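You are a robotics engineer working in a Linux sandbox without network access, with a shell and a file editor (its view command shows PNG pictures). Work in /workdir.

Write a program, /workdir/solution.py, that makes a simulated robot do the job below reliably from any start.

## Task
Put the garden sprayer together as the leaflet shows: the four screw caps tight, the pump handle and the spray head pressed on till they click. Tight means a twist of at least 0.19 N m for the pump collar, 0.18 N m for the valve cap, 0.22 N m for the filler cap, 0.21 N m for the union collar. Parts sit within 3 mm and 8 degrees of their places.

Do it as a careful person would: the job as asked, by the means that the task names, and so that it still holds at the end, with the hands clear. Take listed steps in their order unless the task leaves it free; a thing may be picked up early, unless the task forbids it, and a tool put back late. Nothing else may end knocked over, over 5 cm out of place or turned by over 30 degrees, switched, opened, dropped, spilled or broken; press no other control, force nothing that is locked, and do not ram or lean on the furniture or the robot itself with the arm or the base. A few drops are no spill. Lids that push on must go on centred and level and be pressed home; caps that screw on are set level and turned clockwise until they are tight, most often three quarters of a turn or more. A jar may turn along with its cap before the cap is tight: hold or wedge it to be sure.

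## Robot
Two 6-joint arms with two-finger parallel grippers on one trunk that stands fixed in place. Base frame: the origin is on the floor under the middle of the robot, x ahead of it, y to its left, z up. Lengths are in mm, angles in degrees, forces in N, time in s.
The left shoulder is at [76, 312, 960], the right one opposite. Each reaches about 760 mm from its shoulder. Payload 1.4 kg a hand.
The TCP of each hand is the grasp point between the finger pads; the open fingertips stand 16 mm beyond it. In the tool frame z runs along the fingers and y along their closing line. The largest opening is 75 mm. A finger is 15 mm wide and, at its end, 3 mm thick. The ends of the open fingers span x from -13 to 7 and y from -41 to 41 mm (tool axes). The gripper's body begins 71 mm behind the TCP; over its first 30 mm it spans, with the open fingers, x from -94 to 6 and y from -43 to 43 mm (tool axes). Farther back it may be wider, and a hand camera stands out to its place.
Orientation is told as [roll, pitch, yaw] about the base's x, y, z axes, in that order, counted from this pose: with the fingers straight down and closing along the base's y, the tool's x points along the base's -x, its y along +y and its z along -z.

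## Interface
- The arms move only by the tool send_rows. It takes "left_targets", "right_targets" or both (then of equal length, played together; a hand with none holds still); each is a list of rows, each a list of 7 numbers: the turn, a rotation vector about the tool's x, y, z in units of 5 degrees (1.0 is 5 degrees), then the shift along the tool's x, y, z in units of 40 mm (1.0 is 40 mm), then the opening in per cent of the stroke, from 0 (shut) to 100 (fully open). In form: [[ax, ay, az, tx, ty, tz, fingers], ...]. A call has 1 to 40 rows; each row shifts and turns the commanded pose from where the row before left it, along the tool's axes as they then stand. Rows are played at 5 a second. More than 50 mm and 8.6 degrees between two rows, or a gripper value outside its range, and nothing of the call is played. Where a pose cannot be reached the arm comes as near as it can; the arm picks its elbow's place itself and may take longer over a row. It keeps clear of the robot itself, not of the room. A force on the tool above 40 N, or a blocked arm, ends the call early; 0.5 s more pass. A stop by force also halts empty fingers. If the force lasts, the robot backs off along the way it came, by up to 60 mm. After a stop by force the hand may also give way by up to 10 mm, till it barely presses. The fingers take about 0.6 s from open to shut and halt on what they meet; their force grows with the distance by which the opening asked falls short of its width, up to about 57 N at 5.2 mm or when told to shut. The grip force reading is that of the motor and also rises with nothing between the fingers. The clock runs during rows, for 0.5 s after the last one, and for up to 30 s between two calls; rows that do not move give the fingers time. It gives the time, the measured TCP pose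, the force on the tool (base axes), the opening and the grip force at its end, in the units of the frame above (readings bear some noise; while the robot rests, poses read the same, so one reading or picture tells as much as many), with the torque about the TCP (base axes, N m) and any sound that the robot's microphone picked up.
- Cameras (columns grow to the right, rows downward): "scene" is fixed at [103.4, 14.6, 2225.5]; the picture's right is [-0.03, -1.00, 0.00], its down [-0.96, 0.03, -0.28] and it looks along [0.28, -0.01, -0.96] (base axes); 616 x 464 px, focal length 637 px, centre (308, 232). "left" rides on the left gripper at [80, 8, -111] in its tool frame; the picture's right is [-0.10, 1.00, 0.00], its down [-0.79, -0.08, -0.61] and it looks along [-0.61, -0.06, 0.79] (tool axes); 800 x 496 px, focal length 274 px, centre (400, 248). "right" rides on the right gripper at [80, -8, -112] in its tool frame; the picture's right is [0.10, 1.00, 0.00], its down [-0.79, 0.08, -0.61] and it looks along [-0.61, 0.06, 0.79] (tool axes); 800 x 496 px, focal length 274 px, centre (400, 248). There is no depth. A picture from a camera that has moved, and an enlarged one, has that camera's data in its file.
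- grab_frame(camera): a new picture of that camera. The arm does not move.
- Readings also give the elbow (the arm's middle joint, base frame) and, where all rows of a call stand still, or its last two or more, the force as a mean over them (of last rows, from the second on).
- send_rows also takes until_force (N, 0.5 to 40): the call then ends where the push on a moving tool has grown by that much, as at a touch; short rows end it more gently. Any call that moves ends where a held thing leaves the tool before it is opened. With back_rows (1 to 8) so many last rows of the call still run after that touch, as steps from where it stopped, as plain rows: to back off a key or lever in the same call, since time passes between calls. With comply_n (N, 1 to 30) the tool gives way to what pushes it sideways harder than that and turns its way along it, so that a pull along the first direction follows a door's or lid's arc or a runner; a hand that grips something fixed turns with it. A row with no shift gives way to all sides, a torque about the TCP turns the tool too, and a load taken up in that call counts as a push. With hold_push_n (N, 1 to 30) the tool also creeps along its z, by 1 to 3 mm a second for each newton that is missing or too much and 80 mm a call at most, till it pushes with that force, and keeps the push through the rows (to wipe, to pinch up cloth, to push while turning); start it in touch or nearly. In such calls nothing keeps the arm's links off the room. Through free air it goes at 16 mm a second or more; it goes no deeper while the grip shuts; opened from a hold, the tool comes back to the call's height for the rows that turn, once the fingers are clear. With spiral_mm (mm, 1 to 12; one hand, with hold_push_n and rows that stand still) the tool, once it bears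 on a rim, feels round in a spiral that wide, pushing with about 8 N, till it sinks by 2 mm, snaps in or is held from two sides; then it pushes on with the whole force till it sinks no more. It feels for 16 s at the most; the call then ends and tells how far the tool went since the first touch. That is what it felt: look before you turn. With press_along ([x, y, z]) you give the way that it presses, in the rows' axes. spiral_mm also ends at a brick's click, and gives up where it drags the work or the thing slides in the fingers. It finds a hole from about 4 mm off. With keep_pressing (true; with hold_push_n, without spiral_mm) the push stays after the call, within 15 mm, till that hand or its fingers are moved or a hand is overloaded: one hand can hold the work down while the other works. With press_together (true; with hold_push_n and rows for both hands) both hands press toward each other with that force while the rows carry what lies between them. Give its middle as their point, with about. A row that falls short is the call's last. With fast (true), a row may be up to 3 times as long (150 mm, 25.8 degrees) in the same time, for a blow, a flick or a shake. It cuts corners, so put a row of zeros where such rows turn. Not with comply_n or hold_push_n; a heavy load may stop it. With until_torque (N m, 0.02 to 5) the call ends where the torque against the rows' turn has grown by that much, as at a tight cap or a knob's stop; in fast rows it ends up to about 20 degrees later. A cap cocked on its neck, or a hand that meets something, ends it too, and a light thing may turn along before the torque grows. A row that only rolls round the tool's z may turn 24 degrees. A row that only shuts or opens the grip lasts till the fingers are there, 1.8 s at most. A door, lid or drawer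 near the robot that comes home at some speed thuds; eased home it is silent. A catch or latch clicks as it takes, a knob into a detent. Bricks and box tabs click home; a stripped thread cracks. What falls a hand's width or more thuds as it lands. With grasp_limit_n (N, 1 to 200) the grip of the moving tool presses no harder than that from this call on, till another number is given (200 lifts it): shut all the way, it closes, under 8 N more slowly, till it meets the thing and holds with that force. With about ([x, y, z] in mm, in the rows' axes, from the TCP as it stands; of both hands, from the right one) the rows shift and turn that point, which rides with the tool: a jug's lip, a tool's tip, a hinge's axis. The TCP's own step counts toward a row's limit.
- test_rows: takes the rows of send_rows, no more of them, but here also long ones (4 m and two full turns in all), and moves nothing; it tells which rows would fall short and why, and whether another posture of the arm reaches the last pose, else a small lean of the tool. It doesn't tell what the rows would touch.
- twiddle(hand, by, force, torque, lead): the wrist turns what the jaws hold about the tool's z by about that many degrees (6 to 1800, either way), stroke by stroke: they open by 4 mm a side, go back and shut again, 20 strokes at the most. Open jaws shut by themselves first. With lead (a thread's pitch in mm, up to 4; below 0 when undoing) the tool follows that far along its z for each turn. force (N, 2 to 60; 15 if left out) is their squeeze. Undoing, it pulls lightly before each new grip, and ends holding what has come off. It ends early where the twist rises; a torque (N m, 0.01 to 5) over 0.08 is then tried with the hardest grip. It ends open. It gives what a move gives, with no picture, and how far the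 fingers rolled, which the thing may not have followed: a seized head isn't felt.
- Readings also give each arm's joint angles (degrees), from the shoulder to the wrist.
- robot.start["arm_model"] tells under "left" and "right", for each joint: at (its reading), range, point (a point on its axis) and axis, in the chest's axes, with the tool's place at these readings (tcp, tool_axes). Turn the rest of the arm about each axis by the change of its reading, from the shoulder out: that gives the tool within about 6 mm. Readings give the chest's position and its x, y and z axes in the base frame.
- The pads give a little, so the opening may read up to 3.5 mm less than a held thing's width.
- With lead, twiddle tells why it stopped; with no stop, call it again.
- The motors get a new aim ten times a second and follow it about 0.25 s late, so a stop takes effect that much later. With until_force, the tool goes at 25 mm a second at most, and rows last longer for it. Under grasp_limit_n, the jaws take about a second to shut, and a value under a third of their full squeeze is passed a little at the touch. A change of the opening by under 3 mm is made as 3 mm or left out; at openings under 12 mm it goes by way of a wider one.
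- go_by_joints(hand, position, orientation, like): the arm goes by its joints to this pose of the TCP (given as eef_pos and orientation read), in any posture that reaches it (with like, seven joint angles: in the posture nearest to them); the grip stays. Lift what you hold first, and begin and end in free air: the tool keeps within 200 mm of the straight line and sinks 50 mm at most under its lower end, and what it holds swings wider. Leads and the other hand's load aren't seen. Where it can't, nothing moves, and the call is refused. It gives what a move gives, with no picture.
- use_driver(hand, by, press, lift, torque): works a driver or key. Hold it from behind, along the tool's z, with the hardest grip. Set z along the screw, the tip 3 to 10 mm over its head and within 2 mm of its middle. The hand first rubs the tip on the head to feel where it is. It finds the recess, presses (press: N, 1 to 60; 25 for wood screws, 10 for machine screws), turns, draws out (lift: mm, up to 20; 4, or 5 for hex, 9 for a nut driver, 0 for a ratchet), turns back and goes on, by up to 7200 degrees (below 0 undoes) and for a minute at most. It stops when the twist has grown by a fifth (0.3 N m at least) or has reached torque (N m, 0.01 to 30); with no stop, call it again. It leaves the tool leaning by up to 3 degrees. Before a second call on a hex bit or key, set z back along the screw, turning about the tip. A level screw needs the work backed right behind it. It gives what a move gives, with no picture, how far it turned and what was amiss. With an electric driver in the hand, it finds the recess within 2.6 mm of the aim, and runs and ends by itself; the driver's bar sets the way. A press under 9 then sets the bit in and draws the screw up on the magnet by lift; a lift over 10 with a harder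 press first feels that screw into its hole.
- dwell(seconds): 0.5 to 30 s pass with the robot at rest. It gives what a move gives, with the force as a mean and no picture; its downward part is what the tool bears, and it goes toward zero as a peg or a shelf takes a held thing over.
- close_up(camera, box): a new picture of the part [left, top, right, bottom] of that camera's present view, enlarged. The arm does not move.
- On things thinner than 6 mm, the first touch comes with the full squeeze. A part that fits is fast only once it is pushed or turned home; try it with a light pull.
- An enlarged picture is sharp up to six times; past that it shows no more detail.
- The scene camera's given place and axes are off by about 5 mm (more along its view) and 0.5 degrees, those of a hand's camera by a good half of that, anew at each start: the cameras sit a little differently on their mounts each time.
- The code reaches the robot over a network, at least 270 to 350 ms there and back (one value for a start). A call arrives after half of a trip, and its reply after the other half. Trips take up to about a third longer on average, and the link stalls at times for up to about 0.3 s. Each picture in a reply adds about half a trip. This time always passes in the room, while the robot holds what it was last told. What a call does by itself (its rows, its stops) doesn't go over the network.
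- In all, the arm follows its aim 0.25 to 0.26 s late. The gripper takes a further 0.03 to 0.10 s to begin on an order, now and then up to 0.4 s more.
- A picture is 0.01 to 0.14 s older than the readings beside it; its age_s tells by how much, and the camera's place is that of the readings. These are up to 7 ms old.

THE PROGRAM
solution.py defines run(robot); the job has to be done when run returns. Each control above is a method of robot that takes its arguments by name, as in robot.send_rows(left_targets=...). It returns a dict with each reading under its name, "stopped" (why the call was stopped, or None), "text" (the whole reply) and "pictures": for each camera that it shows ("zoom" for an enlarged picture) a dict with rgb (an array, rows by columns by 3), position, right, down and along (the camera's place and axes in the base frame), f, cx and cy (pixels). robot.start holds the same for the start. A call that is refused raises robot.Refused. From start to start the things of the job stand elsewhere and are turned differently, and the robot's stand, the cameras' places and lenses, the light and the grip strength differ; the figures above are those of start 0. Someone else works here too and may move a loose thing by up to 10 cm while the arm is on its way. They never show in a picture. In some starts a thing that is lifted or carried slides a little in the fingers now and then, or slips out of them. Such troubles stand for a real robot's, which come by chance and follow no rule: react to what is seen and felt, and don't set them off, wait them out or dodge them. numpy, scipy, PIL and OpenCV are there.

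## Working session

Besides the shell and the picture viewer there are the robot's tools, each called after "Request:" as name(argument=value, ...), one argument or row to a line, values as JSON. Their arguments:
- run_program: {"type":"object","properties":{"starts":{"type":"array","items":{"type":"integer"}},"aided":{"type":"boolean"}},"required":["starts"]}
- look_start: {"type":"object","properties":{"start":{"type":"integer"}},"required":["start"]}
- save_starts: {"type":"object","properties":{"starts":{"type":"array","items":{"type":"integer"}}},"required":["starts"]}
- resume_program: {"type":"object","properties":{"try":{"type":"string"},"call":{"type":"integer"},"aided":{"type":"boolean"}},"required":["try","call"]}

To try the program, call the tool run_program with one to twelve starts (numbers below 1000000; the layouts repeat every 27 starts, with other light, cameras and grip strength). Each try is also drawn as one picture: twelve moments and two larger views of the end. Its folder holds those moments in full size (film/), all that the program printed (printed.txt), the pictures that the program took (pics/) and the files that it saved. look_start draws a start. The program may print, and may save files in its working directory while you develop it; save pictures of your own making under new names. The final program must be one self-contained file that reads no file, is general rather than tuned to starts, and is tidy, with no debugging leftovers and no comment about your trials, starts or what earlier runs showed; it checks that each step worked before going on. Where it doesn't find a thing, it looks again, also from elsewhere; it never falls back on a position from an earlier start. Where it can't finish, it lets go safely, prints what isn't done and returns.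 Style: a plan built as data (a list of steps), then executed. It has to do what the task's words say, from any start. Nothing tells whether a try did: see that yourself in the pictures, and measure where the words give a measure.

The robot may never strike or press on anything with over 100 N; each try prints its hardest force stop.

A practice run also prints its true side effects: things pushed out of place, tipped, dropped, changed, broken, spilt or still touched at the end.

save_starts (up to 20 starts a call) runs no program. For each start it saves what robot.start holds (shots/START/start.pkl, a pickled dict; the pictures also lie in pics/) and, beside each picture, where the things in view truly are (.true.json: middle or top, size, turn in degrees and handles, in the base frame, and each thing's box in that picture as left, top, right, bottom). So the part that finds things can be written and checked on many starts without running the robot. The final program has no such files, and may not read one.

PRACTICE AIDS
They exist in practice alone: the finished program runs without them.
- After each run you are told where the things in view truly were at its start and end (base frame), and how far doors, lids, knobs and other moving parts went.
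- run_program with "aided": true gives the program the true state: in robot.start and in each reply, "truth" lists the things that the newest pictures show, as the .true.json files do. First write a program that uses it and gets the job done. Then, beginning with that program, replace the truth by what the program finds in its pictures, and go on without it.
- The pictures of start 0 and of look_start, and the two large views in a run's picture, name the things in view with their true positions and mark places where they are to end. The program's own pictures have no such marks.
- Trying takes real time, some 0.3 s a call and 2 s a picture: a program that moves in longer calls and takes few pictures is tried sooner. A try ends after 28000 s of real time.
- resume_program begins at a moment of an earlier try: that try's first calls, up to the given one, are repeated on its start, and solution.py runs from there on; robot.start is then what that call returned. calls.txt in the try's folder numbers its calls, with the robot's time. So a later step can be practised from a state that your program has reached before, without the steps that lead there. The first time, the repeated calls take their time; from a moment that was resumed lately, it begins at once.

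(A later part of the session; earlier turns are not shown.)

```bash
cd /workdir; for s in 164 169 174 176 177 178 182 184 187 188; do echo "== $s"; grep "TROUBLE" runs/038_start$s/log.txt | cut -c1-150; tail -1 runs/038_start$s/log.txt | cut -c1-100; done
```

```text
== 164
[2176 276 c860] TROUBLE fit the pump collar : the pump collar isn't where it was
[3151 420 c1190] END 225 MB
== 169
[1945 247 c741] TROUBLE fit the pump collar : the pump collar isn't where it was
[2946 380 c1056] END 207 MB
== 174
[2752 380 c996] END 214 MB
== 176
[ 341  59 c82] TROUBLE fit the sieve : the sieve has slipped out of the fingers
[ 622 106 c226] TROUBLE fit the spring : the spring isn't where it was
[ 656 111 c244] TROUBLE fit the spring : the fingers don't hold the spring
[3028 410 c1101] END 213 MB
== 177
[ 676 128 c209] TROUBLE fit the spring : the spring isn't where it was
[2871 442 c1049] END 208 MB
== 178
[ 389  80 c87] TROUBLE fit the sieve : the sieve isn't where it was
[ 701 128 c241] TROUBLE fit the spring : the fingers don't hold the spring
[ 758 138 c275] TROUBLE fit the spring : the fingers don't hold the spring
[3128 445 c1133] END 197 MB
== 182
[ 578  95 c207] TROUBLE fit the spring : the spring has slipped out of the fingers
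[ 620 102 c232] TROUBLE fit the spring : the spring isn't where it was
[ 662 108 c256] TROUBLE fit the spring : the spring can't be grasped
[ 676 110 c265] TROUBLE fit the spring : the spring can't be grasped
[2841 449 c1049] END 203 MB
== 184
[ 513  88 c166] TROUBLE fit the seal : the seal isn't seen in the hand
[ 562  93 c194] TROUBLE fit the seal : the seal has slipped out of the fingers
[3263 469 c1232] END 218 MB
== 187
[ 403  74 c116] TROUBLE fit the seal : the seal has slipped out of the fingers
[ 453  82 c147] TROUBLE fit the seal : the seal has slipped out of the fingers
[ 507  90 c180] TROUBLE fit the seal : the seal has slipped out of the fingers
[ 743 127 c297] TROUBLE fit the spring : the spring isn't where it was
[1425 227 c626] TROUBLE fit the valve cap : the valve cap isn't where it was
[2971 421 c1157] END 202 MB
== 188
[2648 373 c950] END 201 MB
```

Request:
run_program(
  starts=[189],
)

```text
start 189: the program ran to its end; ended at 2523 s after 1141 calls; force stops 0; side effects: none; picture: runs/039_start189/film.png
truly, at the start (base frame, mm): neck seal middle [575.0, 109.0, 768.0], turned 79.0 degrees; pump barrel middle [739.0, 223.0, 808.0], turned 123.0 degrees; piston rod middle [660.0, 162.0, 832.0], turned -90.0 degrees; guide bush middle [502.0, 232.0, 770.0], turned 33.0 degrees; valve pin middle [418.0, 203.0, 786.0], turned 91.0 degrees; valve spring middle [450.0, 159.0, 772.0], turned 0.0 degrees; filler sieve middle [485.0, -95.0, 783.0], turned -20.0 degrees; dip tube middle [660.0, -223.0, 811.0], turned -90.0 degrees; brass riser middle [482.0, -204.0, 793.0], turned 161.0 degrees; pump collar middle [588.0, 219.0, 783.0], turned 137.0 degrees; pump handle middle [416.0, 310.0, 768.0], turned -24.0 degrees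; valve cap middle [497.0, 161.0, 775.0], turned 3.0 degrees; filler cap middle [390.0, -270.0, 774.0], turned 97.0 degrees; union collar middle [396.0, -9.0, 778.0], turned 110.0 degrees; spray head middle [574.0, -357.0, 768.0], turned 132.0 degrees; sprayer tank middle [600.0, -33.0, 809.0], turned -90.0 degrees
truly, at the end (base frame, mm): piston rod middle [601.0, -32.0, 854.0], turned -110.0 degrees; guide bush middle [601.0, -33.0, 873.0], turned 13.0 degrees; valve pin middle [643.0, 43.0, 864.0], turned 83.0 degrees; brass riser middle [602.0, -109.0, 889.0], turned 168.0 degrees; pump collar middle [601.0, -33.0, 865.0], turned 116.0 degrees; pump handle middle [601.0, -32.0, 923.0], turned -154.0 degrees; valve cap middle [643.0, 43.0, 857.0], turned -6.0 degrees; filler cap middle [571.0, 43.0, 854.0], turned 108.0 degrees; union collar middle [601.0, -109.0, 860.0], turned 72.0 degrees; spray head middle [601.0, -135.0, 923.0], turned -91.0 degrees; green tube middle [481.0, -634.0, 754.0]; green plug middle [588.0, -604.0, 756.0], turned -90.0 degrees; green plug middle [588.0, -664.0, 756.0], turned -90.0 degrees
fit the spring: the spring isn't where it was
fit the valve cap: the valve cap isn't where it was
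fit the head: the head has slipped out of the fingers
The sprayer is put together.
```

View /workdir/runs/039_start189/film.png

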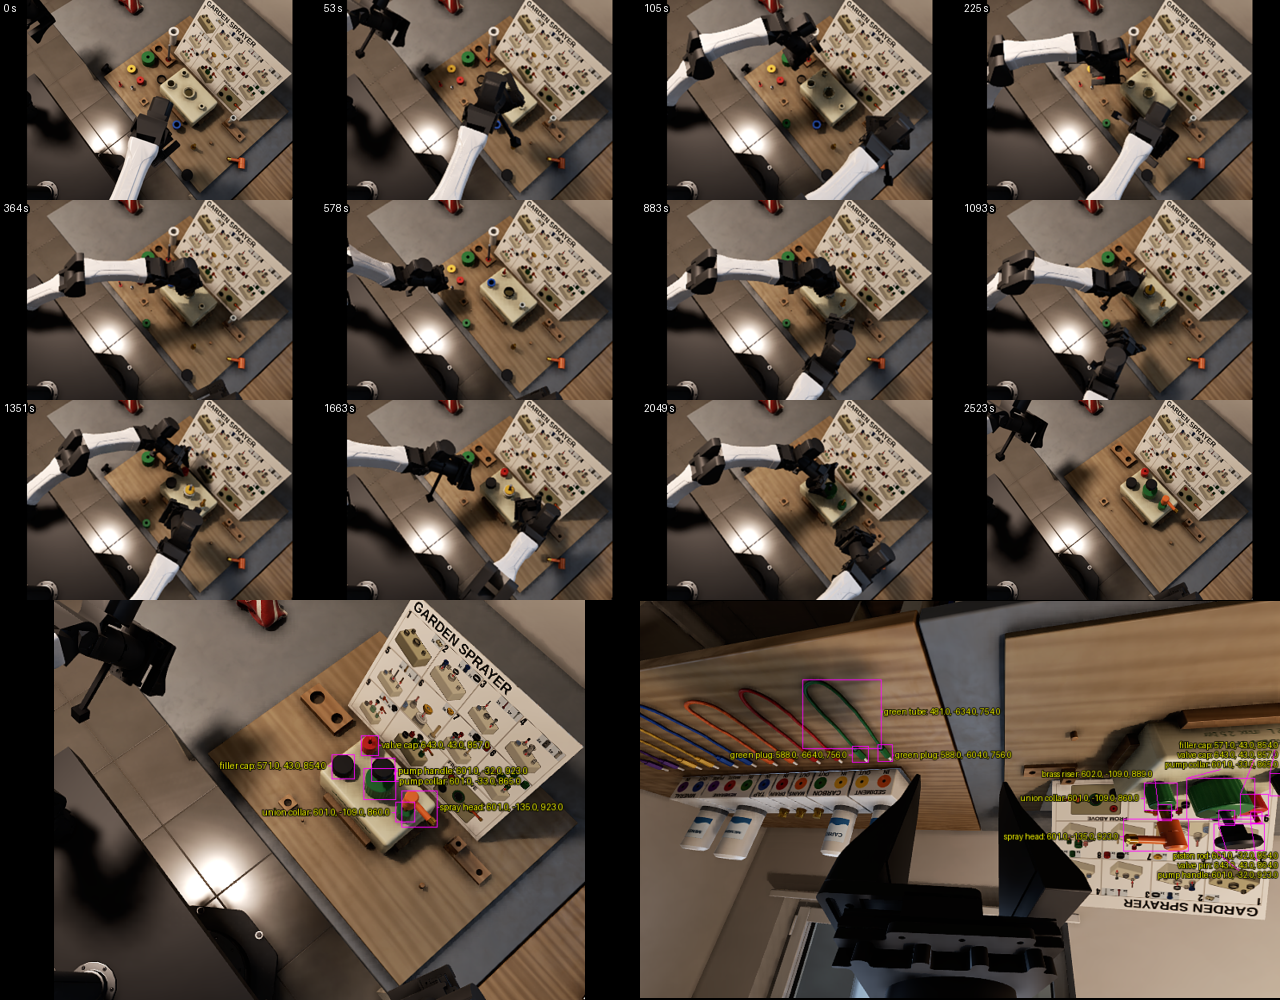

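```bash
cd /workdir; cat src/j_grasp.py; ls runs/039_start189
```

```text
from i_find import *
from functools import cached_property, lru_cache

# --------------------------------------------------------------------------------------
# Choosing grasps
# --------------------------------------------------------------------------------------

# The cylinders by which a part may be held: radius, lower and upper end.
GRIPS = {
    "sieve": [(17.1, 34.3, 43), (13.1, 2, 34)], "seal": [(20.3, 0, 12)], "pin": [(3, 6, 47)],
    "dip tube": [(11, 86.8, 99), (5, 20, 84)], "spring": [(6.2, 0, 19.7)],
    "barrel": [(22.9, 84.2, 92.8), (16.2, 2.2, 84)], "riser": [(5.5, 14, 61)], "rod": [(4.9, 95, 139), (4.9, 12, 95)],
    "bush": [(18.9, 8.3, 17)], "filler cap": [(21.95, 0, 22.7)], "valve cap": [(15.9, 0, 25)],
    "union collar": [(16.45, 0, 31.4)], "pump collar": [(28.85, 0, 41.8)], "handle": [(21.95, 19.1, 26.1)],
    "head": [(13, 0, 39)],
}
NOZZLE_GRIP = (6.05, 15, 50)
TILTS = (-90, -75, -60, -45, -30, -15, 0, 10, 20, 28, 35, 42, 50, 60, 70, 80, 90)
YAWS = np.arange(0, 360, 10.0)


def spun(degrees):
    """Turns about z, as an array of poses."""
    poses = np.tile(np.eye(4), (np.size(degrees), 1, 1))
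    poses[:, :3, :3] = rot(np.outer(np.radians(degrees), UP))
    return poses


def pose_shifts(shifts):
    """What must be added to poses to shift them."""
    added = np.zeros(np.shape(shifts)[:-1] + (4, 4))
    added[..., :3, 3] = shifts
    return added


def placed_balls(balls, tools):
    """The centres of balls that ride on each of the tools."""
    return balls[:, :3] @ np.swapaxes(tools[:, :3, :3], 1, 2) + tools[:, None, :3, 3]


class Grasp:
    """Poses of the tool on a part that differ only by their turn round the cylinder that is held."""

    def __init__(self, part, zone, cylinder, tilt, height, depth):
        radius, low, high = cylinder
        axes = tool_axes(0, tilt)
        self.part, self.zone, self.first = part, zone, pose(UP * height - depth * axes[:, 2], axes)
        self.width, self.point = 2 * radius, apply(zone, UP * height)
        self.lean = angle_between(self.zone[:3, :3] @ axes[:, 2], -UP) if zone[2, 2] > 0.9 else 180.0
        line = np.arange(low, high, 0.5) - height
        x, z = line * axes[2, 0], depth + line * axes[2, 2]
        pad = (z < 15) & (z > -12) & (x < 7) & (x > np.minimum(z - 21, -6))
        self.touch = 0.5 * pad.sum()
        hidden_foot = (radius < 8) * max(11 - height - line[pad].min(initial=0), 0)
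        self.cost = 6 / max(min(self.touch, 16), 0.1) + abs(tilt - 28) / 100 + (depth - 8) / 20 + hidden_foot / 15
        self.label = (zone[2, 2].round(), radius, tilt, round(height, 1), depth, self.touch)  #D

    @cached_property
    def tools(self):
        return self.zone @ spun(YAWS) @ self.first

    @cached_property
    def fits(self):
        """For each turn, whether the shut hand meets nothing else of the part."""
        balls = hand_balls(self.width)
        centres = placed_balls(balls, self.tools[:1] if self.part.round else self.tools)
        rooms = self.part.distance(apply(self.part.pose, centres.reshape(-1, 3)), np.tile(balls[:, 3], len(centres)))
        return np.resize((rooms.reshape(len(centres), -1) - balls[:, 3]).min(1) > -0.5, len(YAWS))


@lru_cache(maxsize=None)
def grasps_of(part):
    zones = [(np.eye(4), cylinder) for cylinder in GRIPS[part.name]] + [(NOZZLE_PLACE, NOZZLE_GRIP)] * (not part.round)
    if not part.reversible:
        zones += [(zone @ pose(UP * (low + high), np.diag([1.0, -1, -1])), (radius, low, high))
                  for zone, (radius, low, high) in zones]
    grasps = []
    for zone, (radius, low, high) in zones:
        heights = high + np.array([5, 3.5, 2, 0, -2, -4, -7, -11, -16, -24, -32])
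        grasps += [Grasp(part, zone, (radius, low, high), tilt, height, depth) for tilt in TILTS
                   for height in heights[heights > low + 2]
                   for depth in ((8, 11, 13.5, 16) if abs(tilt) >= 45 and radius < 14 else (8,))]
    return sorted((grasp for grasp in grasps if grasp.touch >= 4.5), key=lambda grasp: grasp.cost)


# How an arm takes a part or leaves it: the way back leads to free air, and the hand has room to
# turn clockwise by the sweep.
Stop = namedtuple("Stop", "cost arm site tool opening back sweep")


def cheapest(stops):
    return min(filter(None, stops), key=lambda stop: stop.cost, default=None)


class Site:
    """A pose in which a part rests, and from which it can be lifted straight up by the rise.

    The hand needs more room there, by the share of doubt of each mm from its fingertips.
    """

    def __init__(self, cell, part, place, rise, cost=0.0, doubt=0.0):
        self.cell, self.part, self.place, self.rise, self.cost, self.doubt = cell, part, place, rise, cost, doubt
        self.known = {}

    def stops(self, arm, grasp):
        """The Stop, or None, for each turn of a grasp."""
        if (arm, grasp) not in self.known:
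            before, self.part.pose = self.part.pose, self.place
            self.known[arm, grasp] = self.find_stops(arm, grasp)
            self.part.pose = before
        return self.known[arm, grasp]

    def room(self, arm, tools, shift, opening, without=()):
        postures, slack = arm.postures(tools + pose_shifts(shift))
        return np.where(slack > 3, self.cell.clearance(arm, postures, opening, None, without, True, 14.0, self.doubt), -1)

    def dimness(self, arm, tools, point):
        """How far other things come into the hand camera's line of sight to a point, from 0 to 1."""
        eyes = (tools @ arm.mount)[:, None, :3, 3]
        line = (eyes + np.linspace(0.2, 0.8, 8)[:, None] * (point - eyes)).reshape(-1, 3)
        rooms = np.min([thing.distance(line, 10.0) for thing in self.cell.things(self.part)], axis=0)
        return np.clip(1 - rooms.reshape(len(tools), -1).min(1) / 10, 0, 1)

    def find_stops(self, arm, grasp):
        tools, stops, balls = self.place @ grasp.tools, [None] * len(YAWS), hand_balls(grasp.width)
        centres = placed_balls(balls, tools)
        floor = np.where((centres[..., 0] > BOARD_X[0]) & (np.abs(centres[..., 1]) < BOARD_Y[1]), BOARD, TABLE)
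        left = (tools[:, 2, 2] < 0.3) & ((centres[..., 2] - balls[:, 3] - floor).min(1) > 1)
        if not left.any():
            return stops
        postures, slack = arm.postures(tools)
        slack = np.minimum(slack, arm.postures(shifted(tools, UP * self.rise))[1])
        left &= slack > 7
        rooms, own = np.zeros(len(tools)), [self.part]
        if left.any():
            rooms[left] = self.room(arm, tools[left], np.zeros(3), grasp.width, own)
        if not (rooms > 1).any():
            return stops
        rooms, dimness = rooms * grasp.fits, self.dimness(arm, tools, apply(self.place, grasp.point))
        for play in (6.0, 3.5):
            opening, near = min(grasp.width + 2 * play, STROKE), rooms * [stop is None for stop in stops]
            for share, without in ((0, ()), (0.4, own), (1, own)):
                left = near > 1
                if left.any():
                    near[left] = np.minimum(near[left], self.room(arm, tools[left], UP * self.rise * share, opening, without))
            for lift in (0.6, 0.0, 10.0):
                backs, least = 45 * unit(lift * UP - tools[:, :3, 2]), near * [stop is None for stop in stops]
                for share in (0.12, 0.3, 0.5, 0.75, 1):
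                    left, far = least > 1, np.zeros(len(tools))
                    if left.any():
                        far[left] = self.room(arm, tools[left], backs[left] * share, opening)
                    least = np.minimum(least, far)
                for i in np.nonzero((least > 1) & (far > 3))[0]:
                    cost = (0.8 / min(least[i], 4) + 3 / min(slack[i], 25) + 1 / min(far[i], 12) + 0.6 / play
                            + max(75 - postures[i, 2], 0) / 70 + abs(postures[i, 4]) / 300 + abs(postures[i, 5]) / 600)
                    stops[i] = Stop(cost + 0.6 * dimness[i] + self.cost, arm, self, tools[i], opening, backs[i], 0.0)
        return stops


def strokes(stops):
    """Stops from which the hand can go on clockwise through the stops of the next turns."""
    for first, stop in enumerate(stops):
        run = []
        while len(run) < 13 and stops[first - len(run)]:
            run.append(stops[first - len(run)])
            if len(run) > 3:
                cost = np.mean([s.cost for s in run]) / 2 + max(s.cost for s in run) / 2 + 4 / (len(run) - 1)
                yield stop._replace(cost=cost, opening=min(s.opening for s in run), sweep=YAWS[len(run) - 1])


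class Planner:
    """Its plans are a grasp and a stop at each of some sites."""

    LEAST_COST = 0.55

    def __init__(self, cell, ground):
        self.cell, self.ground = cell, ground

    def best(self, part, routes, most_lean=180.0, stroking=False):
        """The best plan that leads through the sites of one of the routes, or None.

        The most lean is that of the tool from the part's axis.
        """
        best = np.inf, None
        for grasp in grasps_of(part):
            for arm, sites in ((arm, sites) for sites in routes for arm in self.cell.arms):
                if (grasp.cost + sum(self.LEAST_COST + site.cost for site in sites) > best[0]
                        or grasp.lean > most_lean or not all(any(s.stops(arm, grasp)) for s in sites)):
                    continue
                stops = [site.stops(arm, grasp) for site in sites]
                stops = [strokes(stops[0])] if stroking else stops
                for choice in [list(map(cheapest, stops))] if part.round else zip(*stops):
                    cost = grasp.cost + sum(stop.cost for stop in choice) if all(choice) else np.inf
                    if cost < best[0]:
                        best = cost, (grasp, *choice)
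        return best[1]

    def starts(self, part):
        """The sites that stand for a loose part's pose."""
        for rise in (28, 45, 60, 80, 105):
            skin = apply(part.pose, part.skin) + UP * (rise - 10)
            if all(thing.distance(skin, 3.0).min() > 2 for thing in self.cell.things(part)):
                break
        places = [part.pose] + [part.reversed(part.pose)] * part.reversible
        return [Site(self.cell, part, place, rise) for place in places]

    def rests(self, part, turns=None, lift=0.0):
        """Sites at which a part can be laid down, upright or on its side, at the board's most open spots."""
        points = self.ground.points[::7]
        x, y, z = points.T
        points = points[(z == BOARD) & (x > BOARD_X[0] + 50) & (x < -40) & (np.abs(y) < BOARD_Y[1] - 50)]
        rooms = np.min([thing.distance(points + 9 * UP, 90.0) for thing in self.cell.things(part)
                        if thing.name not in ("board", "table")], axis=0)
        spots = [points[np.argmax(rooms * (side * points[:, 1] > 60))] for side in (1, -1)]
        sites = []
        for rest in turns or [turn for turn in part.rests if -0.2 < turn[2, 2] < 0.5 or turn[2, 2] > 0.99]:
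            headings = YAWS[:1] if part.round and abs(rest[2, 2]) > 0.99 else YAWS[::3]
            sites += [Site(self.cell, part, part.laid(turn[:3, :3] @ rest, spot + UP * lift), 28)
                      for spot in spots for turn in spun(headings)]
        return [site for site in sites if all(
            thing.distance(apply(site.place, part.outposts) + 4 * UP, 3.0).min() > 2 for thing in self.cell.things(part))]

    def put_down(self, arm):
        """A stop at which an arm can let go of what it holds, on the board or as near above it as may be."""
        part, grasp = arm.load, arm.grasp
        held = int(np.argmin([gap(tool, inv(arm.in_hand))[1] for tool in grasp.tools]))
        for lift in (0, 12, 30, 60):
            for turns in (None, part.rests + [part.pose[:3, :3]]):
                stops = [site.stops(arm, grasp) for site in self.rests(part, turns, lift)]
                stop = cheapest(cheapest(each) if part.round else each[held] for each in stops)
                if stop:
                    return stop
        raise Trouble(f"there is no place for the {part.name}")

    def staging(self, part, starts, goals):
        """A plan that lays a part down so that it can be taken to a goal or, failing that, otherwise."""
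        stray = []
        for rest in self.rests(part):
            plan = self.best(part, [(start, rest) for start in starts])
            if plan and self.best(part, [(goal, rest) for goal in goals]):
                return plan
            stray += [plan] * bool(plan)
        return stray[self.cell.random.integers(len(stray))] if stray else None
calls.txt
film
film.png
pics
printed.txt
solution.py
```

```bash
cd /workdir; cat dev/lg.sh; for s in 176 178 182; do echo "== $s"; awk '/STEP.*fit the spring/{f=1} /STEP.*fit the barrel/{f=0} f' runs/038_start$s/log.txt | grep -v "orient\|travel\|sight\|sink" | cut -c1-190 | head -42; done
```

```text
#!/bin/bash
# lg.sh RUN [from-pattern] [width] [exclude]
f=$(ls -d /workdir/runs/$1*/log.txt | head -1)
grep -v "travel.*\(None\|False\)$\|calibrate\|fingers (\|approach\|orient\|gripped${4:+\\|$4}" $f | sed -E 's/([0-9]\.[0-9]{2})[0-9]+/\1/g; s/^\[ *[0-9]+ +[0-9]+ (c[0-9]+)\]/\1/; s/ +/ /g; s/\[ /[/g' | awk '/ pic [0-9]+ *$/{p=$3;next}{print $0 (p?" #" p:"");p=""}' | sed -n "/${2:-.}/,\$p" | cut -c1-${3:-160}
== 176
[ 611 102 c222] STEP 4 fit the spring
[ 613 104 c222] spring left (1.0, 6.2, 50, 19.7, 8, 9.0) 0.54 28 [-26.76  45.57  86.07  -0.27   7.69  -6.88]
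[ 618 105 c225]   pic 70 
[ 622 106 c226]   pic 71 
[ 622 106 c226]   look spring (0.6160714285714286, 112) [-8.1   2.19  1.31] 0.31 nudge (1.3899434053958057, 0.3068307887493145)
[ 622 106 c226] TROUBLE fit the spring : the spring isn't where it was
[ 624 106 c227]   pic 72 
[ 625 106 c228]   pic 73 
[ 625 106 c228] STEP 4 fit the spring
[ 627 106 c229] inspect spring [  6.   150.   767.87]
[ 631 106 c231]   pic 74 
[ 635 107 c234]   pic 75 
[ 637 107 c235]   finding spring [  6.68 148.47 770.63] 0.8 [ 3.08  0.45  0.36 24.31] True
[ 642 110 c235] spring left (1.0, 6.2, 50, 19.7, 8, 9.0) 0.54 28 [-27.21  45.61  86.69  -0.62   8.34  -6.77]
[ 648 110 c237]   pic 76 
[ 649 111 c238]   pic 77 
[ 649 111 c238]   look spring (0.06481481481481481, 108) [ 0.42 -8.29  1.09] 0.24 nudge (1.0072222061834695, 0.20195247843198288)
[ 651 111 c239]    approach [0.17 0.04 0.59] 0.21 [-0.16  0.51 -0.3  -0.78  0.08  0.3 ]
[ 652 111 c240]   pic 78 
[ 652 111 c240]   look spring (0.4069767441860465, 86) [-0.78 -1.39 -1.01] 0.3 nudge (1.177400347756758, 0.23445370221074044)
[ 653 111 c241]    approach [-0.22 -1.86 -0.11] 0.41 [-0.09  0.4  -0.17 -0.77 -0.18 -0.45]
[ 654 111 c242]    approach [-0.72 -1.    0.29] 0.14 [-0.    0.52 -0.27 -0.85 -0.36  0.37]
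[ 655 111 c243]    approach [-0.13 -0.44  0.08] 0.03 [-0.05  0.47 -0.27 -0.75  0.13 -0.07]
[ 655 111 c243]   at grasp [-0.13 -0.44  0.08 -0.01  0.01 -0.02]
[ 656 111 c244]   gripped 0.0 of 12.4
[ 656 111 c244] TROUBLE fit the spring : the fingers don't hold the spring
[ 658 112 c247]   pic 79 
[ 660 112 c248]   pic 80 
[ 661 112 c248] STEP 4 fit the spring
[ 662 112 c249] inspect spring [  6.   147.   767.87]
[ 666 112 c251]   pic 81 
[ 671 113 c254]   pic 82 
[ 673 113 c255]   finding spring [  2.53 149.68 773.73] 6.03 [-0.   -0.19  0.   24.49] True
[ 673 113 c255] sweep [-75. 195. 762.] 0.8766985
[ 676 114 c257]   pic 83 
[ 678 114 c258] sweep [ 24.   57.  837.2] 0.7439963
[ 681 114 c260]   pic 84 
[ 682 115 c261] sweep [ 90. 207. 762.] 0.3298827
[ 684 115 c263]   pic 85 
[ 686 115 c264] sweep [ 87.  72. 762.] 0.15915716
[ 689 116 c266]   pic 86 
[ 692 117 c267]   finding spring [-26.24 215.41 770.89] 174.32 [4.33 0.51 0.34 0.  ] False
== 178
[ 679 124 c233] STEP 4 fit the spring
[ 687 126 c233] spring left (1.0, 6.2, 50, 19.7, 8, 9.0) 0.51 28 [-20.79  29.54 118.83 -18.56  -0.04   1.03]
[ 694 127 c236]   pic 74 
[ 696 127 c237]   pic 75 
[ 696 127 c237]   look spring (0.8623853211009175, 109) [-1.1   0.23  0.68] 0.22 nudge (0.8937526806363087, 0.120991100642457)
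[ 698 127 c238]    approach [ 0.34 -0.07 -1.36] 0.19 [-0.02 -0.01 -0.09 -0.49  0.48 -0.41]
[ 699 128 c239]   pic 76 
[ 699 128 c239]   look spring (0.8928571428571429, 112) [-3.96  1.3   1.96] 0.67 nudge (3.1413387081819106, 0.2538189159443733)
[ 700 128 c240]    approach [-0.3   0.52 -0.25] 0.29 [-0.03  0.14 -0.07 -0.86 -0.39  0.14]
[ 700 128 c240]   at grasp [-0.3   0.52 -0.25 -0.01  0.29 -0.01]
[ 701 128 c241]   gripped 0.0 of 12.4
[ 701 128 c241] TROUBLE fit the spring : the fingers don't hold the spring
[ 704 128 c244]   pic 77 
[ 705 128 c245]   pic 78 
[ 706 128 c245] STEP 4 fit the spring
[ 707 128 c246] inspect spring [-84.   177.   767.87]
[ 709 129 c248]   pic 79 
[ 713 129 c251]   pic 80 
[ 715 129 c252]   finding spring [-81.39 181.29 774.11] 3.44 [ 0.09  0.02  0.12 43.45] True
[ 715 129 c252] sweep [-177.  183.  762.] 0.8592898
[ 717 130 c254]   pic 81 
[ 718 130 c255] sweep [ 12. 141. 762.] 0.59353095
[ 721 130 c257]   pic 82 
[ 722 130 c258] sweep [-21. 273. 762.] 0.31267905
[ 725 131 c260]   pic 83 
[ 726 131 c261] sweep [-123.  108.  762.] 0.19955081
[ 729 132 c263]   pic 84 
[ 730 132 c264] sweep [-21. 273. 762.] 0.126962
[ 733 133 c266]   pic 85 
[ 740 135 c267]   finding spring [-72.72 172.75 771.23] 1.77 [10.06  0.54  0.42 42.54] True
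[ 747 137 c267] spring left (1.0, 6.2, 50, 19.7, 8, 9.0) 0.52 28 [-22.44  30.37 117.64 -18.04   4.65  -2.69]
[ 752 137 c269]   pic 86 
[ 753 138 c270]   pic 87 
[ 753 138 c270]   look spring (0.8532110091743119, 109) [-0.4   0.53  0.67] 0.41 nudge (0.8490366837596334, 0.17753797282253983)
[ 754 138 c271]    approach [ 0.47  2.02 -0.24] 0.36 [-0.01 -0.19  0.25 -0.82  0.63 -0.09]
[ 755 138 c272]    approach [0.38 1.04 0.26] 0.21 [-0.05 -0.13  0.31 -0.96 -0.   -0.08]
[ 756 138 c273]   pic 88 
[ 756 138 c273]   look spring (0.9017857142857143, 112) [-3.77  0.79  1.94] 0.26 nudge (3.368622615819622, 0.20196887228499158)
[ 757 138 c274]    approach [-0.66 -0.1   0.34] 0.24 [ 0.07 -0.06 -0.11 -0.32 -0.35 -0.53]
[ 757 138 c274]   at grasp [-0.66 -0.1   0.34 -0.1  -0.21 -0.05]
[ 758 138 c275]   gripped 0.0 of 12.4
[ 758 138 c275] TROUBLE fit the spring : the fingers don't hold the spring
== 182
[ 554  91 c196] STEP 4 fit the spring
[ 561  94 c196] spring right (1.0, 6.2, 50, 19.7, 8, 9.0) 0.51 28 [61.37 41.85 93.96 -0.78 -1.06 -0.39]
[ 568  94 c199]   pic 59 
[ 570  95 c200]   pic 60 
[ 570  95 c200]   look spring (0.49107142857142855, 112) [ 0.42 -5.32  2.36] 0.36 nudge (3.626827207717293, 0.9413162395128336)
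[ 571  95 c201]    approach [-1.16  0.48 -0.3 ] 0.09 [ 0.14  0.07 -0.24 -0.23  0.49  0.72]
[ 572  95 c202]    approach [1.41 1.14 1.05] 0.36 [ 0.29  0.    0.15 -0.42  0.04  0.09]
[ 574  95 c203]   pic 61 
[ 574  95 c203]   look spring (0.5178571428571429, 112) [-0.03 -0.27  2.54] 0.06 nudge (4.522514921322575, 0.9845962470054843)
[ 575  95 c204]    approach [ 0.06 -0.06 -0.99] 0.55 [ 0.15 -0.12  0.16 -0.65 -0.26  0.53]
[ 575  95 c204]   at grasp [ 0.06 -0.06 -0.99 -0.22  0.09 -0.5 ]
[ 577  95 c205]   gripped 10.6 of 12.4
[ 578  95 c206]   TEXT stopped in row 3 (right hand): the held thing left the tool; the commanded pose is now the measured one
[ 578  95 c207] TROUBLE fit the spring : the spring has slipped out of the fingers
[ 579  95 c208]   pic 62 
[ 581  95 c209]   pic 63 
[ 581  95 c209] STEP 4 fit the spring
[ 584  96 c211] inspect spring [-198.    249.    767.87]
[ 587  96 c213]   pic 64 
[ 591  96 c216]   pic 65 
[ 593  97 c217]   finding spring [-199.89  248.57  788.47] 0.86 [-0.   -0.35  0.   32.61] True
[ 593  97 c217] sweep [-102.  255.  762.] 0.8240107
[ 596  97 c219]   pic 66 
[ 597  97 c220] sweep [-243.  141.  750.] 0.60103613
[ 600  97 c222]   pic 67 
[ 602  98 c223] sweep [-213.  147.  762.] 0.14633128
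[ 605  98 c225]   pic 68 
[ 607  98 c226] sweep [-243.  360.  750.] 0.14291938
[ 610  99 c228]   pic 69 
[ 612 100 c229]   finding spring [-189.34  282.64  768.98] 92.41 [15.03  0.37  0.53 30.03] True
[ 614 101 c229] spring left (1.0, 6.2, 90, 17.7, 13.5, 9.0) 0.93 28 [-18.51  26.56 107.2   46.25  -0.88 -13.89]
[ 618 101 c231]   pic 70 
[ 620 102 c232]   pic 71 
[ 620 102 c232]   look spring (0.0, 107) [ 0. -0.  0.] 0.0 nudge (0.7180195189576559, 0.08002562341897565)
[ 620 102 c232] TROUBLE fit the spring : the spring isn't where it was
[ 622 102 c233]   pic 72 
[ 624 102 c234]   pic 73 
[ 624 102 c234] STEP 4 fit the spring
[ 625 102 c235] inspect spring [-189.    282.    767.87]
[ 628 103 c237]   pic 74 
[ 632 103 c240]   pic 75 
[ 633 104 c241]   finding spring [-189.45  281.96  768.14] 90.92 [-0.   -0.35  0.   30.94] True
```

```bash
cd /workdir; cat dev/pic.py; python dev/pic.py 038_start178 75 76 87 88; cat src/d_fit.py
```

```text
import sys,cv2,glob,numpy as np
d=glob.glob('/workdir/runs/%s*/dbg'%sys.argv[1])[0];ims=[cv2.imread('%s/%03d.jpg'%(d,int(n))) for n in sys.argv[2:]]
ims=[cv2.resize(i,None,fx=.7,fy=.7,interpolation=cv2.INTER_AREA) for i in ims];tiles=[]
for i in ims: tiles+=[i[:,k:k+560] for k in range(0,i.shape[1],560)]
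tiles+=[0*tiles[0]]*(len(tiles)%2)
cv2.imwrite('/tmp/a.jpg',np.vstack([np.hstack(tiles[i:i+2]) for i in range(0,len(tiles),2)]),[1,88])
from c_solids import *
import cv2
from numpy.lib.stride_tricks import sliding_window_view

# --------------------------------------------------------------------------------------
# Fitting things and cameras to the edges in pictures
# --------------------------------------------------------------------------------------


class View:
    """A picture and the best known pose of its camera. Its blinds hide things in it alone."""

    def __init__(self, picture, place, blinds=()):
        self.rgb, self.f = picture["rgb"], picture["f"]
        self.middle = np.array([picture["cx"], picture["cy"]])
        self.size = np.array(self.rgb.shape[1::-1])
        self.pose, self.blinds, self.heed = place, list(blinds), 1.0
        self.forget()

    @property
    def eye(self):
        return self.pose[:3, 3]

    def project(self, points):
        p = apply(inv(self.pose), points)
        return self.middle + self.f * p[..., :2] / np.maximum(p[..., 2:], 1e-3), p[..., 2]

    def rays(self, pixels):
        flat = (np.asarray(pixels, float) - self.middle) / self.f
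        return np.concatenate([flat, np.ones(flat.shape[:-1] + (1,))], -1) @ self.pose[:3, :3].T

    def shows(self, pixels, border=3):
        return np.all((pixels > border) & (pixels < self.size - border), axis=-1)

    def smooth(self, sigma):
        sigma = float(0.8 * 1.5 ** np.round(np.log(max(sigma, 0.8) / 0.8) / np.log(1.5)))
        if sigma not in self.blurred:
            self.blurred = {sigma: cv2.GaussianBlur(self.rgb.astype(np.float32), (0, 0), sigma)}
        return self.blurred[sigma]

    def grain(self, blur):
        """The strength of the edges at each pixel, as a vector at twice their normal's angle."""
        if blur not in self.grains:
            image = self.smooth(blur)
            scale = 2.5 * blur / (image.mean(2) + 25)
            dx, dy = (cv2.Sobel(image, -1, *order, ksize=1) / 2 for order in ((1, 0), (0, 1)))
            xx, yy, xy = (dx * dx).sum(2), (dy * dy).sum(2), (dx * dy).sum(2)
            size = np.sqrt(xx + yy) + 1e-6
            strength = self.heed * size * scale / (size * scale + 0.15)
            self.grains = {blur: np.dstack([xx - yy, 2 * xy]) * (strength / size ** 2)[..., None]}
        return self.grains[blur].astype(np.float32, copy=False)

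    def forget(self):
        self.blurred, self.grains = {}, {}

    def cut(self, point, radius):
        """The piece of this view round a point, with two pixels a mm at the most."""
        middle, depth = self.project(point)
        low = np.clip(middle - radius * self.f / depth, 0, self.size - 8).astype(int)
        high = np.clip(middle + radius * self.f / depth, low + 8, self.size).astype(int)
        scale = min(1.0, 2 * depth / self.f)
        rgb = cv2.resize(self.rgb[low[1]:high[1], low[0]:high[0]], None, fx=scale, fy=scale,
                         interpolation=cv2.INTER_AREA)
        cx, cy = (self.middle - low) * scale
        return View(dict(rgb=rgb, f=self.f * scale, cx=cx, cy=cy), self.pose, self.blinds)

    def sees(self, points, things):
        """Which of the points are in the picture and not hidden."""
        pixels, depth = self.project(points)
        seen = self.shows(pixels) & (depth > 30)
        for thing in self.blinds + list(things):
            seen[seen] = ~thing.hides(self.eye, points[seen])
        return seen


def sample(image, pixels):
    """Image values at an array of pixel positions."""
    flat = pixels.reshape(-1, 2).astype(np.float32) - 0.5
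    padded = np.pad(flat, ((0, -len(flat) % 512 or 512), (0, 0))).reshape(-1, 512, 2)
    values = cv2.remap(image, padded, None, cv2.INTER_LINEAR, borderMode=cv2.BORDER_REPLICATE)
    return values.reshape(-1, *image.shape[2:])[:len(flat)].reshape(pixels.shape[:-1] + image.shape[2:])


class Edges:
    """The edge samples of a thing that a view shows."""

    def __init__(self, view, thing, others, step=7.0, most=500):
        centre = apply(thing.pose, np.mean([s.centre for s in thing.solids], axis=0))
        spacing = step * max(np.linalg.norm(centre - view.eye), 80.0) / view.f
        points, along, normals, kinds = thing.edges(view.eye, max(spacing, 0.8))
        pixels, depth = view.project(points)
        keep = np.nonzero(view.shows(pixels) & (depth > 30))[0]
        keep = keep[::1 + len(keep) // (2 * most)]
        for other in [thing] + [t for t in list(others) + view.blinds if t is not thing]:
            lift = 0.08 if other is thing else 0.3
            keep = keep[~other.hides(view.eye, points[keep] + lift * normals[keep])]
        self.view, self.thing = view, thing
        self.points, self.kinds = points[keep], kinds[keep]
        self.pixels, self.depth = pixels[keep], depth[keep]
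        self.coiled = thing.shows_coils(view)
        self.lengthwise = np.abs(along[keep] @ thing.pose[:3, 2]) > 0.9
        self.along = unit(view.project(self.points + 0.1 * along[keep])[0] - self.pixels)
        across = self.along[:, ::-1] * [1, -1]
        outward = view.project(self.points + 0.1 * normals[keep])[0] - self.pixels
        self.across = across * np.where(np.sum(across * outward, 1) < 0, -1, 1)[:, None]

    def __len__(self):
        return len(self.points)

    def dazzled(self):
        """Which samples lie where the picture is too bright to show the edge of a pale thing."""
        return self.thing.pale & (sample(self.view.rgb, self.pixels).mean(1) > 226)

    def slopes(self):
        """Pixels that each sample moves across its edge per unit of a twist (shift, turn)."""
        flat = (self.pixels - self.view.middle) / self.view.f
        local = np.column_stack([self.across, -np.sum(self.across * flat, 1)])
        pull = (local * (self.view.f / self.depth)[:, None]) @ self.view.pose[:3, :3].T
        return np.hstack([pull, np.cross(self.points, pull)])

    def end_of_coils(self, offsets, width):
        """How much more the picture is striped across the thing's axis inside each offset than outside it."""
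        scale, step = self.view.f / self.depth.mean(), offsets[1] - offsets[0]
        band = int(np.ceil(width * scale / step))
        offsets = offsets[0] + step * np.arange(-band, len(offsets) + band) - 0.4 * scale
        axis = self.view.project(self.points + self.thing.pose[:3, 2])[0] - self.pixels
        pixels = (self.pixels[:, None, None] + offsets[:, None, None] * self.across[:, None, None]
                  + np.linspace(-3, 3, 13)[:, None] * axis[:, None, None])
        changes = np.diff(np.log(sample(self.view.smooth(0.8), pixels).mean(-1) + 40))
        stripes = np.minimum(*(np.maximum(sign * changes - 0.02, 0).sum(2) for sign in (1, -1)))
        ramp = np.linspace(1, band, band) / (band * (band + 1) / 2)
        return sliding_window_view(stripes / (stripes + 0.25), 2 * band + 1, axis=1) @ [*ramp, 0, *-ramp[::-1]]

    def peaks(self, reach, count=5):
        """Offsets in pixels and strengths (0 to 1) of the picture's edges across each sample."""
        step = max(1.0, reach / 30)
        offsets = np.arange(-np.ceil(reach / step) - 5, np.ceil(reach / step) + 6) * step
        image = self.view.smooth(0.7 * step)
        line = self.pixels[:, None] + offsets[:, None] * self.across[:, None]
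        ahead, behind = (sample(image, line + side * 2 * step * self.along[:, None]) for side in (1, -1))
        colours = (ahead + behind + sample(image, line)) / 3
        change = np.linalg.norm(colours[:, 4:-2] - colours[:, 2:-4], axis=2)
        aslant = np.linalg.norm(ahead - behind, axis=2)[:, 3:-3]
        grey = colours.mean(2)
        dip = np.minimum(grey[:, 6:], grey[:, :-6]) - grey[:, 3:-3]
        valley = (grey[:, 6:] + grey[:, :-6]) / 2 - grey[:, 3:-3]
        printed = (self.kinds == PRINTED)[:, None]
        response = np.where(printed, valley, change)
        contrast = np.where(printed, 2 * dip, change - 0.6 * aslant) / (grey[:, 3:-3] + 25)
        if self.coiled:
            ends, sides = self.kinds == OUTLINE, self.lengthwise
            contrast[ends] *= np.clip(3 * self.end_of_coils(offsets[3:-3], 6.0)[ends], 0.05, 1)
            response[sides] = contrast[sides] = self.end_of_coils(offsets[3:-3], 1.6)[sides]
        left, mid, right = response[:, :-2], response[:, 1:-1], response[:, 2:]
        strength = np.maximum(contrast[:, 1:-1] - 0.02, 0)
        strength = strength / (strength + 0.15) * ((mid >= left) & (mid > right))
        strength = strength * self.view.shows(line[:, 4:-4], 2)
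        where = offsets[4:-4] + step * 0.5 * (left - right) / np.minimum(left - 2 * mid + right, -1e-6)
        best = np.argsort(-strength, axis=1)[:, :count]
        return np.take_along_axis(where, best, 1), np.take_along_axis(strength, best, 1), step


def twists(centre, shift, turn, axes=None):
    """The ways a body may be off, one standard deviation each: mm along and degrees about axes."""
    axes = np.eye(3) if axes is None else axes[:3, :3]
    shifts = (axes * shift).T
    turns = (axes * np.radians(turn)).T
    ways = np.vstack([np.hstack([shifts, 0 * shifts]), np.hstack([np.cross(centre, turns), turns])])
    return ways[np.abs(ways).sum(1) > 0].T


def twisted(T, twist):
    """A pose moved by a twist, which is small where the pose stands."""
    shift = twist[:3] + np.cross(twist[3:], T[:3, 3])
    return pose(T[:3, 3] + shift, rot(twist[3:]) @ T[:3, :3])


class Fit:
    """Moves views and things till the things' edges lie on those in the pictures.

    Each freedom is a list of views and things that move together, and their twists. The fit
    looks for edges within each of the reaches (mm) in turn.
    """

    def __init__(self, views, things, freedoms, reaches=(3.0, 1.2), others=(), step=7.0):
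        self.views, self.things, self.step = views, things, step
        self.hiding = list(things) + list(others)
        self.ways, start = {}, 0
        count = sum(ways.shape[1] for _, ways in freedoms)
        for members, ways in freedoms:
            for member in members:
                self.ways.setdefault(member, np.zeros((6, count)))[:, start:start + ways.shape[1]] = ways
            start += ways.shape[1]
        self.moved, self.spread = np.zeros(count), np.eye(count)
        self.groups = []
        for turn, reach in enumerate(reaches):
            self.settle(reach, search=turn == 0)

    def settle(self, reach, search):
        still = np.zeros((6, len(self.moved)))
        groups = [Edges(v, t, self.hiding, self.step) for v in self.views for t in self.things if t.crisp]
        self.groups = [g for g in groups if len(g)]
        if not self.groups:
            return
        columns = []
        for g in self.groups:
            scale = g.view.f / g.depth
            span = max(reach * np.median(scale), 3.0)
            where, strength, step = g.peaks(span)
            slopes = g.slopes() @ (self.ways.get(g.thing, still) - self.ways.get(g.view, still))
            trust = np.where(g.kinds == CREASE, 0.5, 1.0) / np.sqrt(1 + len(g) / 40)
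            columns.append((where, strength, slopes, np.full(len(g), span),
                            np.hypot(0.6 * step, (0.25 if g.coiled else 0.15) * scale), trust))
        where, strength, slopes, span, noise, trust = (np.concatenate(c) for c in zip(*columns))

        def merit(moves, width):
            miss = (where[None] - (moves @ slopes.T)[..., None]) / width[:, None]
            found = (strength * np.exp(-0.5 * miss ** 2)).max(2)
            return found @ trust - 0.15 * np.sum((moves + self.moved) ** 2, 1)

        def climb(move, widths):
            for width in widths:
                miss = where - (slopes @ move)[:, None]
                pull = strength ** 2 * np.exp(-0.5 * (miss / width[:, None]) ** 2)
                total = pull.sum(1)
                weight = trust * total / (total + 0.04) / width ** 2
                normal = (slopes.T * weight) @ slopes + np.eye(len(move))
                offset = (pull * miss).sum(1) / (total + 1e-12)
                move = move + np.linalg.solve(normal, slopes.T @ (weight * offset) - move - self.moved)
            return move, normal

        starts = np.zeros((1, len(self.moved)))
        if search:
            guesses = np.random.default_rng(0).normal(size=(240, len(self.moved))) * 1.2
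            scores = np.concatenate([merit(g, np.maximum(span / 5, noise)) for g in np.split(guesses, 8)])
            starts = np.vstack([starts, guesses[np.argsort(-scores)[:5]]])
        widths = [np.maximum(span * share, noise) for share in (.35, .3, .25, .2, .15, .1, .07, .05, 0, 0)]
        climbs = [climb(start, widths) for start in starts]
        move, normal = climbs[int(np.argmax(merit(np.array([c[0] for c in climbs]), 1.5 * noise)))]
        self.moved += move
        self.spread = np.linalg.inv(normal)
        for member, ways in self.ways.items():
            member.pose = twisted(member.pose, ways @ move)
        miss = (where - (slopes @ move)[:, None]) / noise[:, None]
        hits = ((strength > 0.2) & (np.abs(miss) < 2.2)).any(1)
        for g, met in zip(self.groups, np.split(hits, np.cumsum([len(g) for g in self.groups])[:-1])):
            g.hits, g.telling = met, met | ~g.dazzled()

    def support(self, thing=None, view=None):
        """The share of outline samples that met an edge, and how many were in view."""
        hits = [g.hits[g.telling & (g.kinds != CREASE)] for g in self.groups
                if thing in (None, g.thing) and view in (None, g.view)]
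        hits = np.concatenate(hits) if hits else np.zeros(0)
        return (float(hits.mean()) if len(hits) else 0.0), len(hits)

    def shows(self, part):
        """Whether each view that should show a fair piece of a part bears it out."""
        shares = [self.support(part, view) for view in self.views]
        return self.support(part)[1] >= 20 and all(share >= part.crispness or count < 25 for share, count in shares)

    def doubt(self, member, centre):
        """Covariance of the shift of a point of a member, and of its turn."""
        ways = self.ways[member]
        ways = np.vstack([ways[:3] + np.cross(ways[3:].T, centre).T, ways[3:]])
        return ways @ self.spread @ ways.T

    def knowledge(self, member):
        """The inverse covariance, from the pictures alone, of a member that is free in all ways."""
        ways = self.ways[member]
        used = np.abs(ways).sum(0) > 0
        ways = np.vstack([ways[:3] + np.cross(ways[3:].T, member.pose[:3, 3]).T, ways[3:]])[:, used]
        back = np.linalg.inv(ways)
        return back.T @ (np.linalg.inv(self.spread[np.ix_(used, used)]) - np.eye(6)) @ back


def likeness(view, edges, moves, blur):
    """How well the edges lie on the picture's after each of an array of rigid moves."""
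    points, across = (np.concatenate([getattr(e, name) for e in edges]) for name in ("points", "across"))
    doubled = np.column_stack([across[:, 0] ** 2 - across[:, 1] ** 2, 2 * across[:, 0] * across[:, 1]])
    scores = []
    for batch in np.array_split(moves, 1 + len(moves) * len(points) // 200000):
        pixels = view.project(points @ np.swapaxes(batch[:, :3, :3], 1, 2) + batch[:, None, :3, 3])[0]
        found = np.sum(sample(view.grain(blur), pixels) * doubled, 2)
        scores.append(np.mean(found * view.shows(pixels), 1))
    return np.concatenate(scores)


def moves_of(twists_, centre):
    """Rigid moves for an array of twists that are small at the centre."""
    moves = np.tile(np.eye(4), (len(twists_), 1, 1))
    moves[:, :3, :3] = rot(twists_[:, 3:])
    moves[:, :3, 3] = centre + twists_[:, :3] + np.cross(twists_[:, 3:], centre) - moves[:, :3, :3] @ centre
    return moves
```

View /tmp/a.jpg

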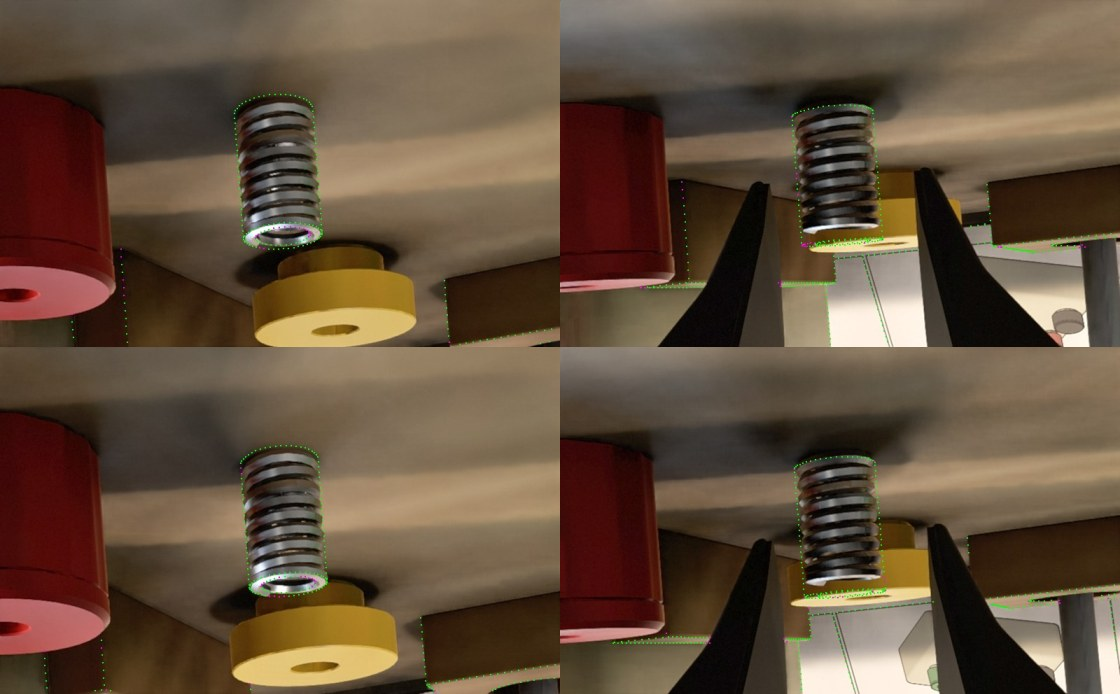

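```bash
cd /workdir; python dev/pic.py 038_start176 71 77 78 82; cp /tmp/a.jpg /tmp/b.jpg; python dev/pic.py 038_start182 60 61 65 71; grep -n "spring" src/f_shapes.py src/i_find.py src/g_arm.py | cut -c1-200; grep -h "spring middle" runs/038_start176/*.txt | head -2 | cut -c1-300
```

```text
src/f_shapes.py:86:    "spring": [(4.3, 0), (6.2, 0), (6.2, 19.7), (4.3, 19.7)],
src/f_shapes.py:105:COLOURS = {"sieve": "blue", "seal": "black", "pin": "red", "dip tube": "white", "spring": "steel",
src/f_shapes.py:142:        self.reversible, self.soft = name in ("seal", "spring"), name == "seal"
src/f_shapes.py:143:        self.crispness, self.pale = 0.35 if name == "spring" else 0.52, COLOURS[name] == "white"
```

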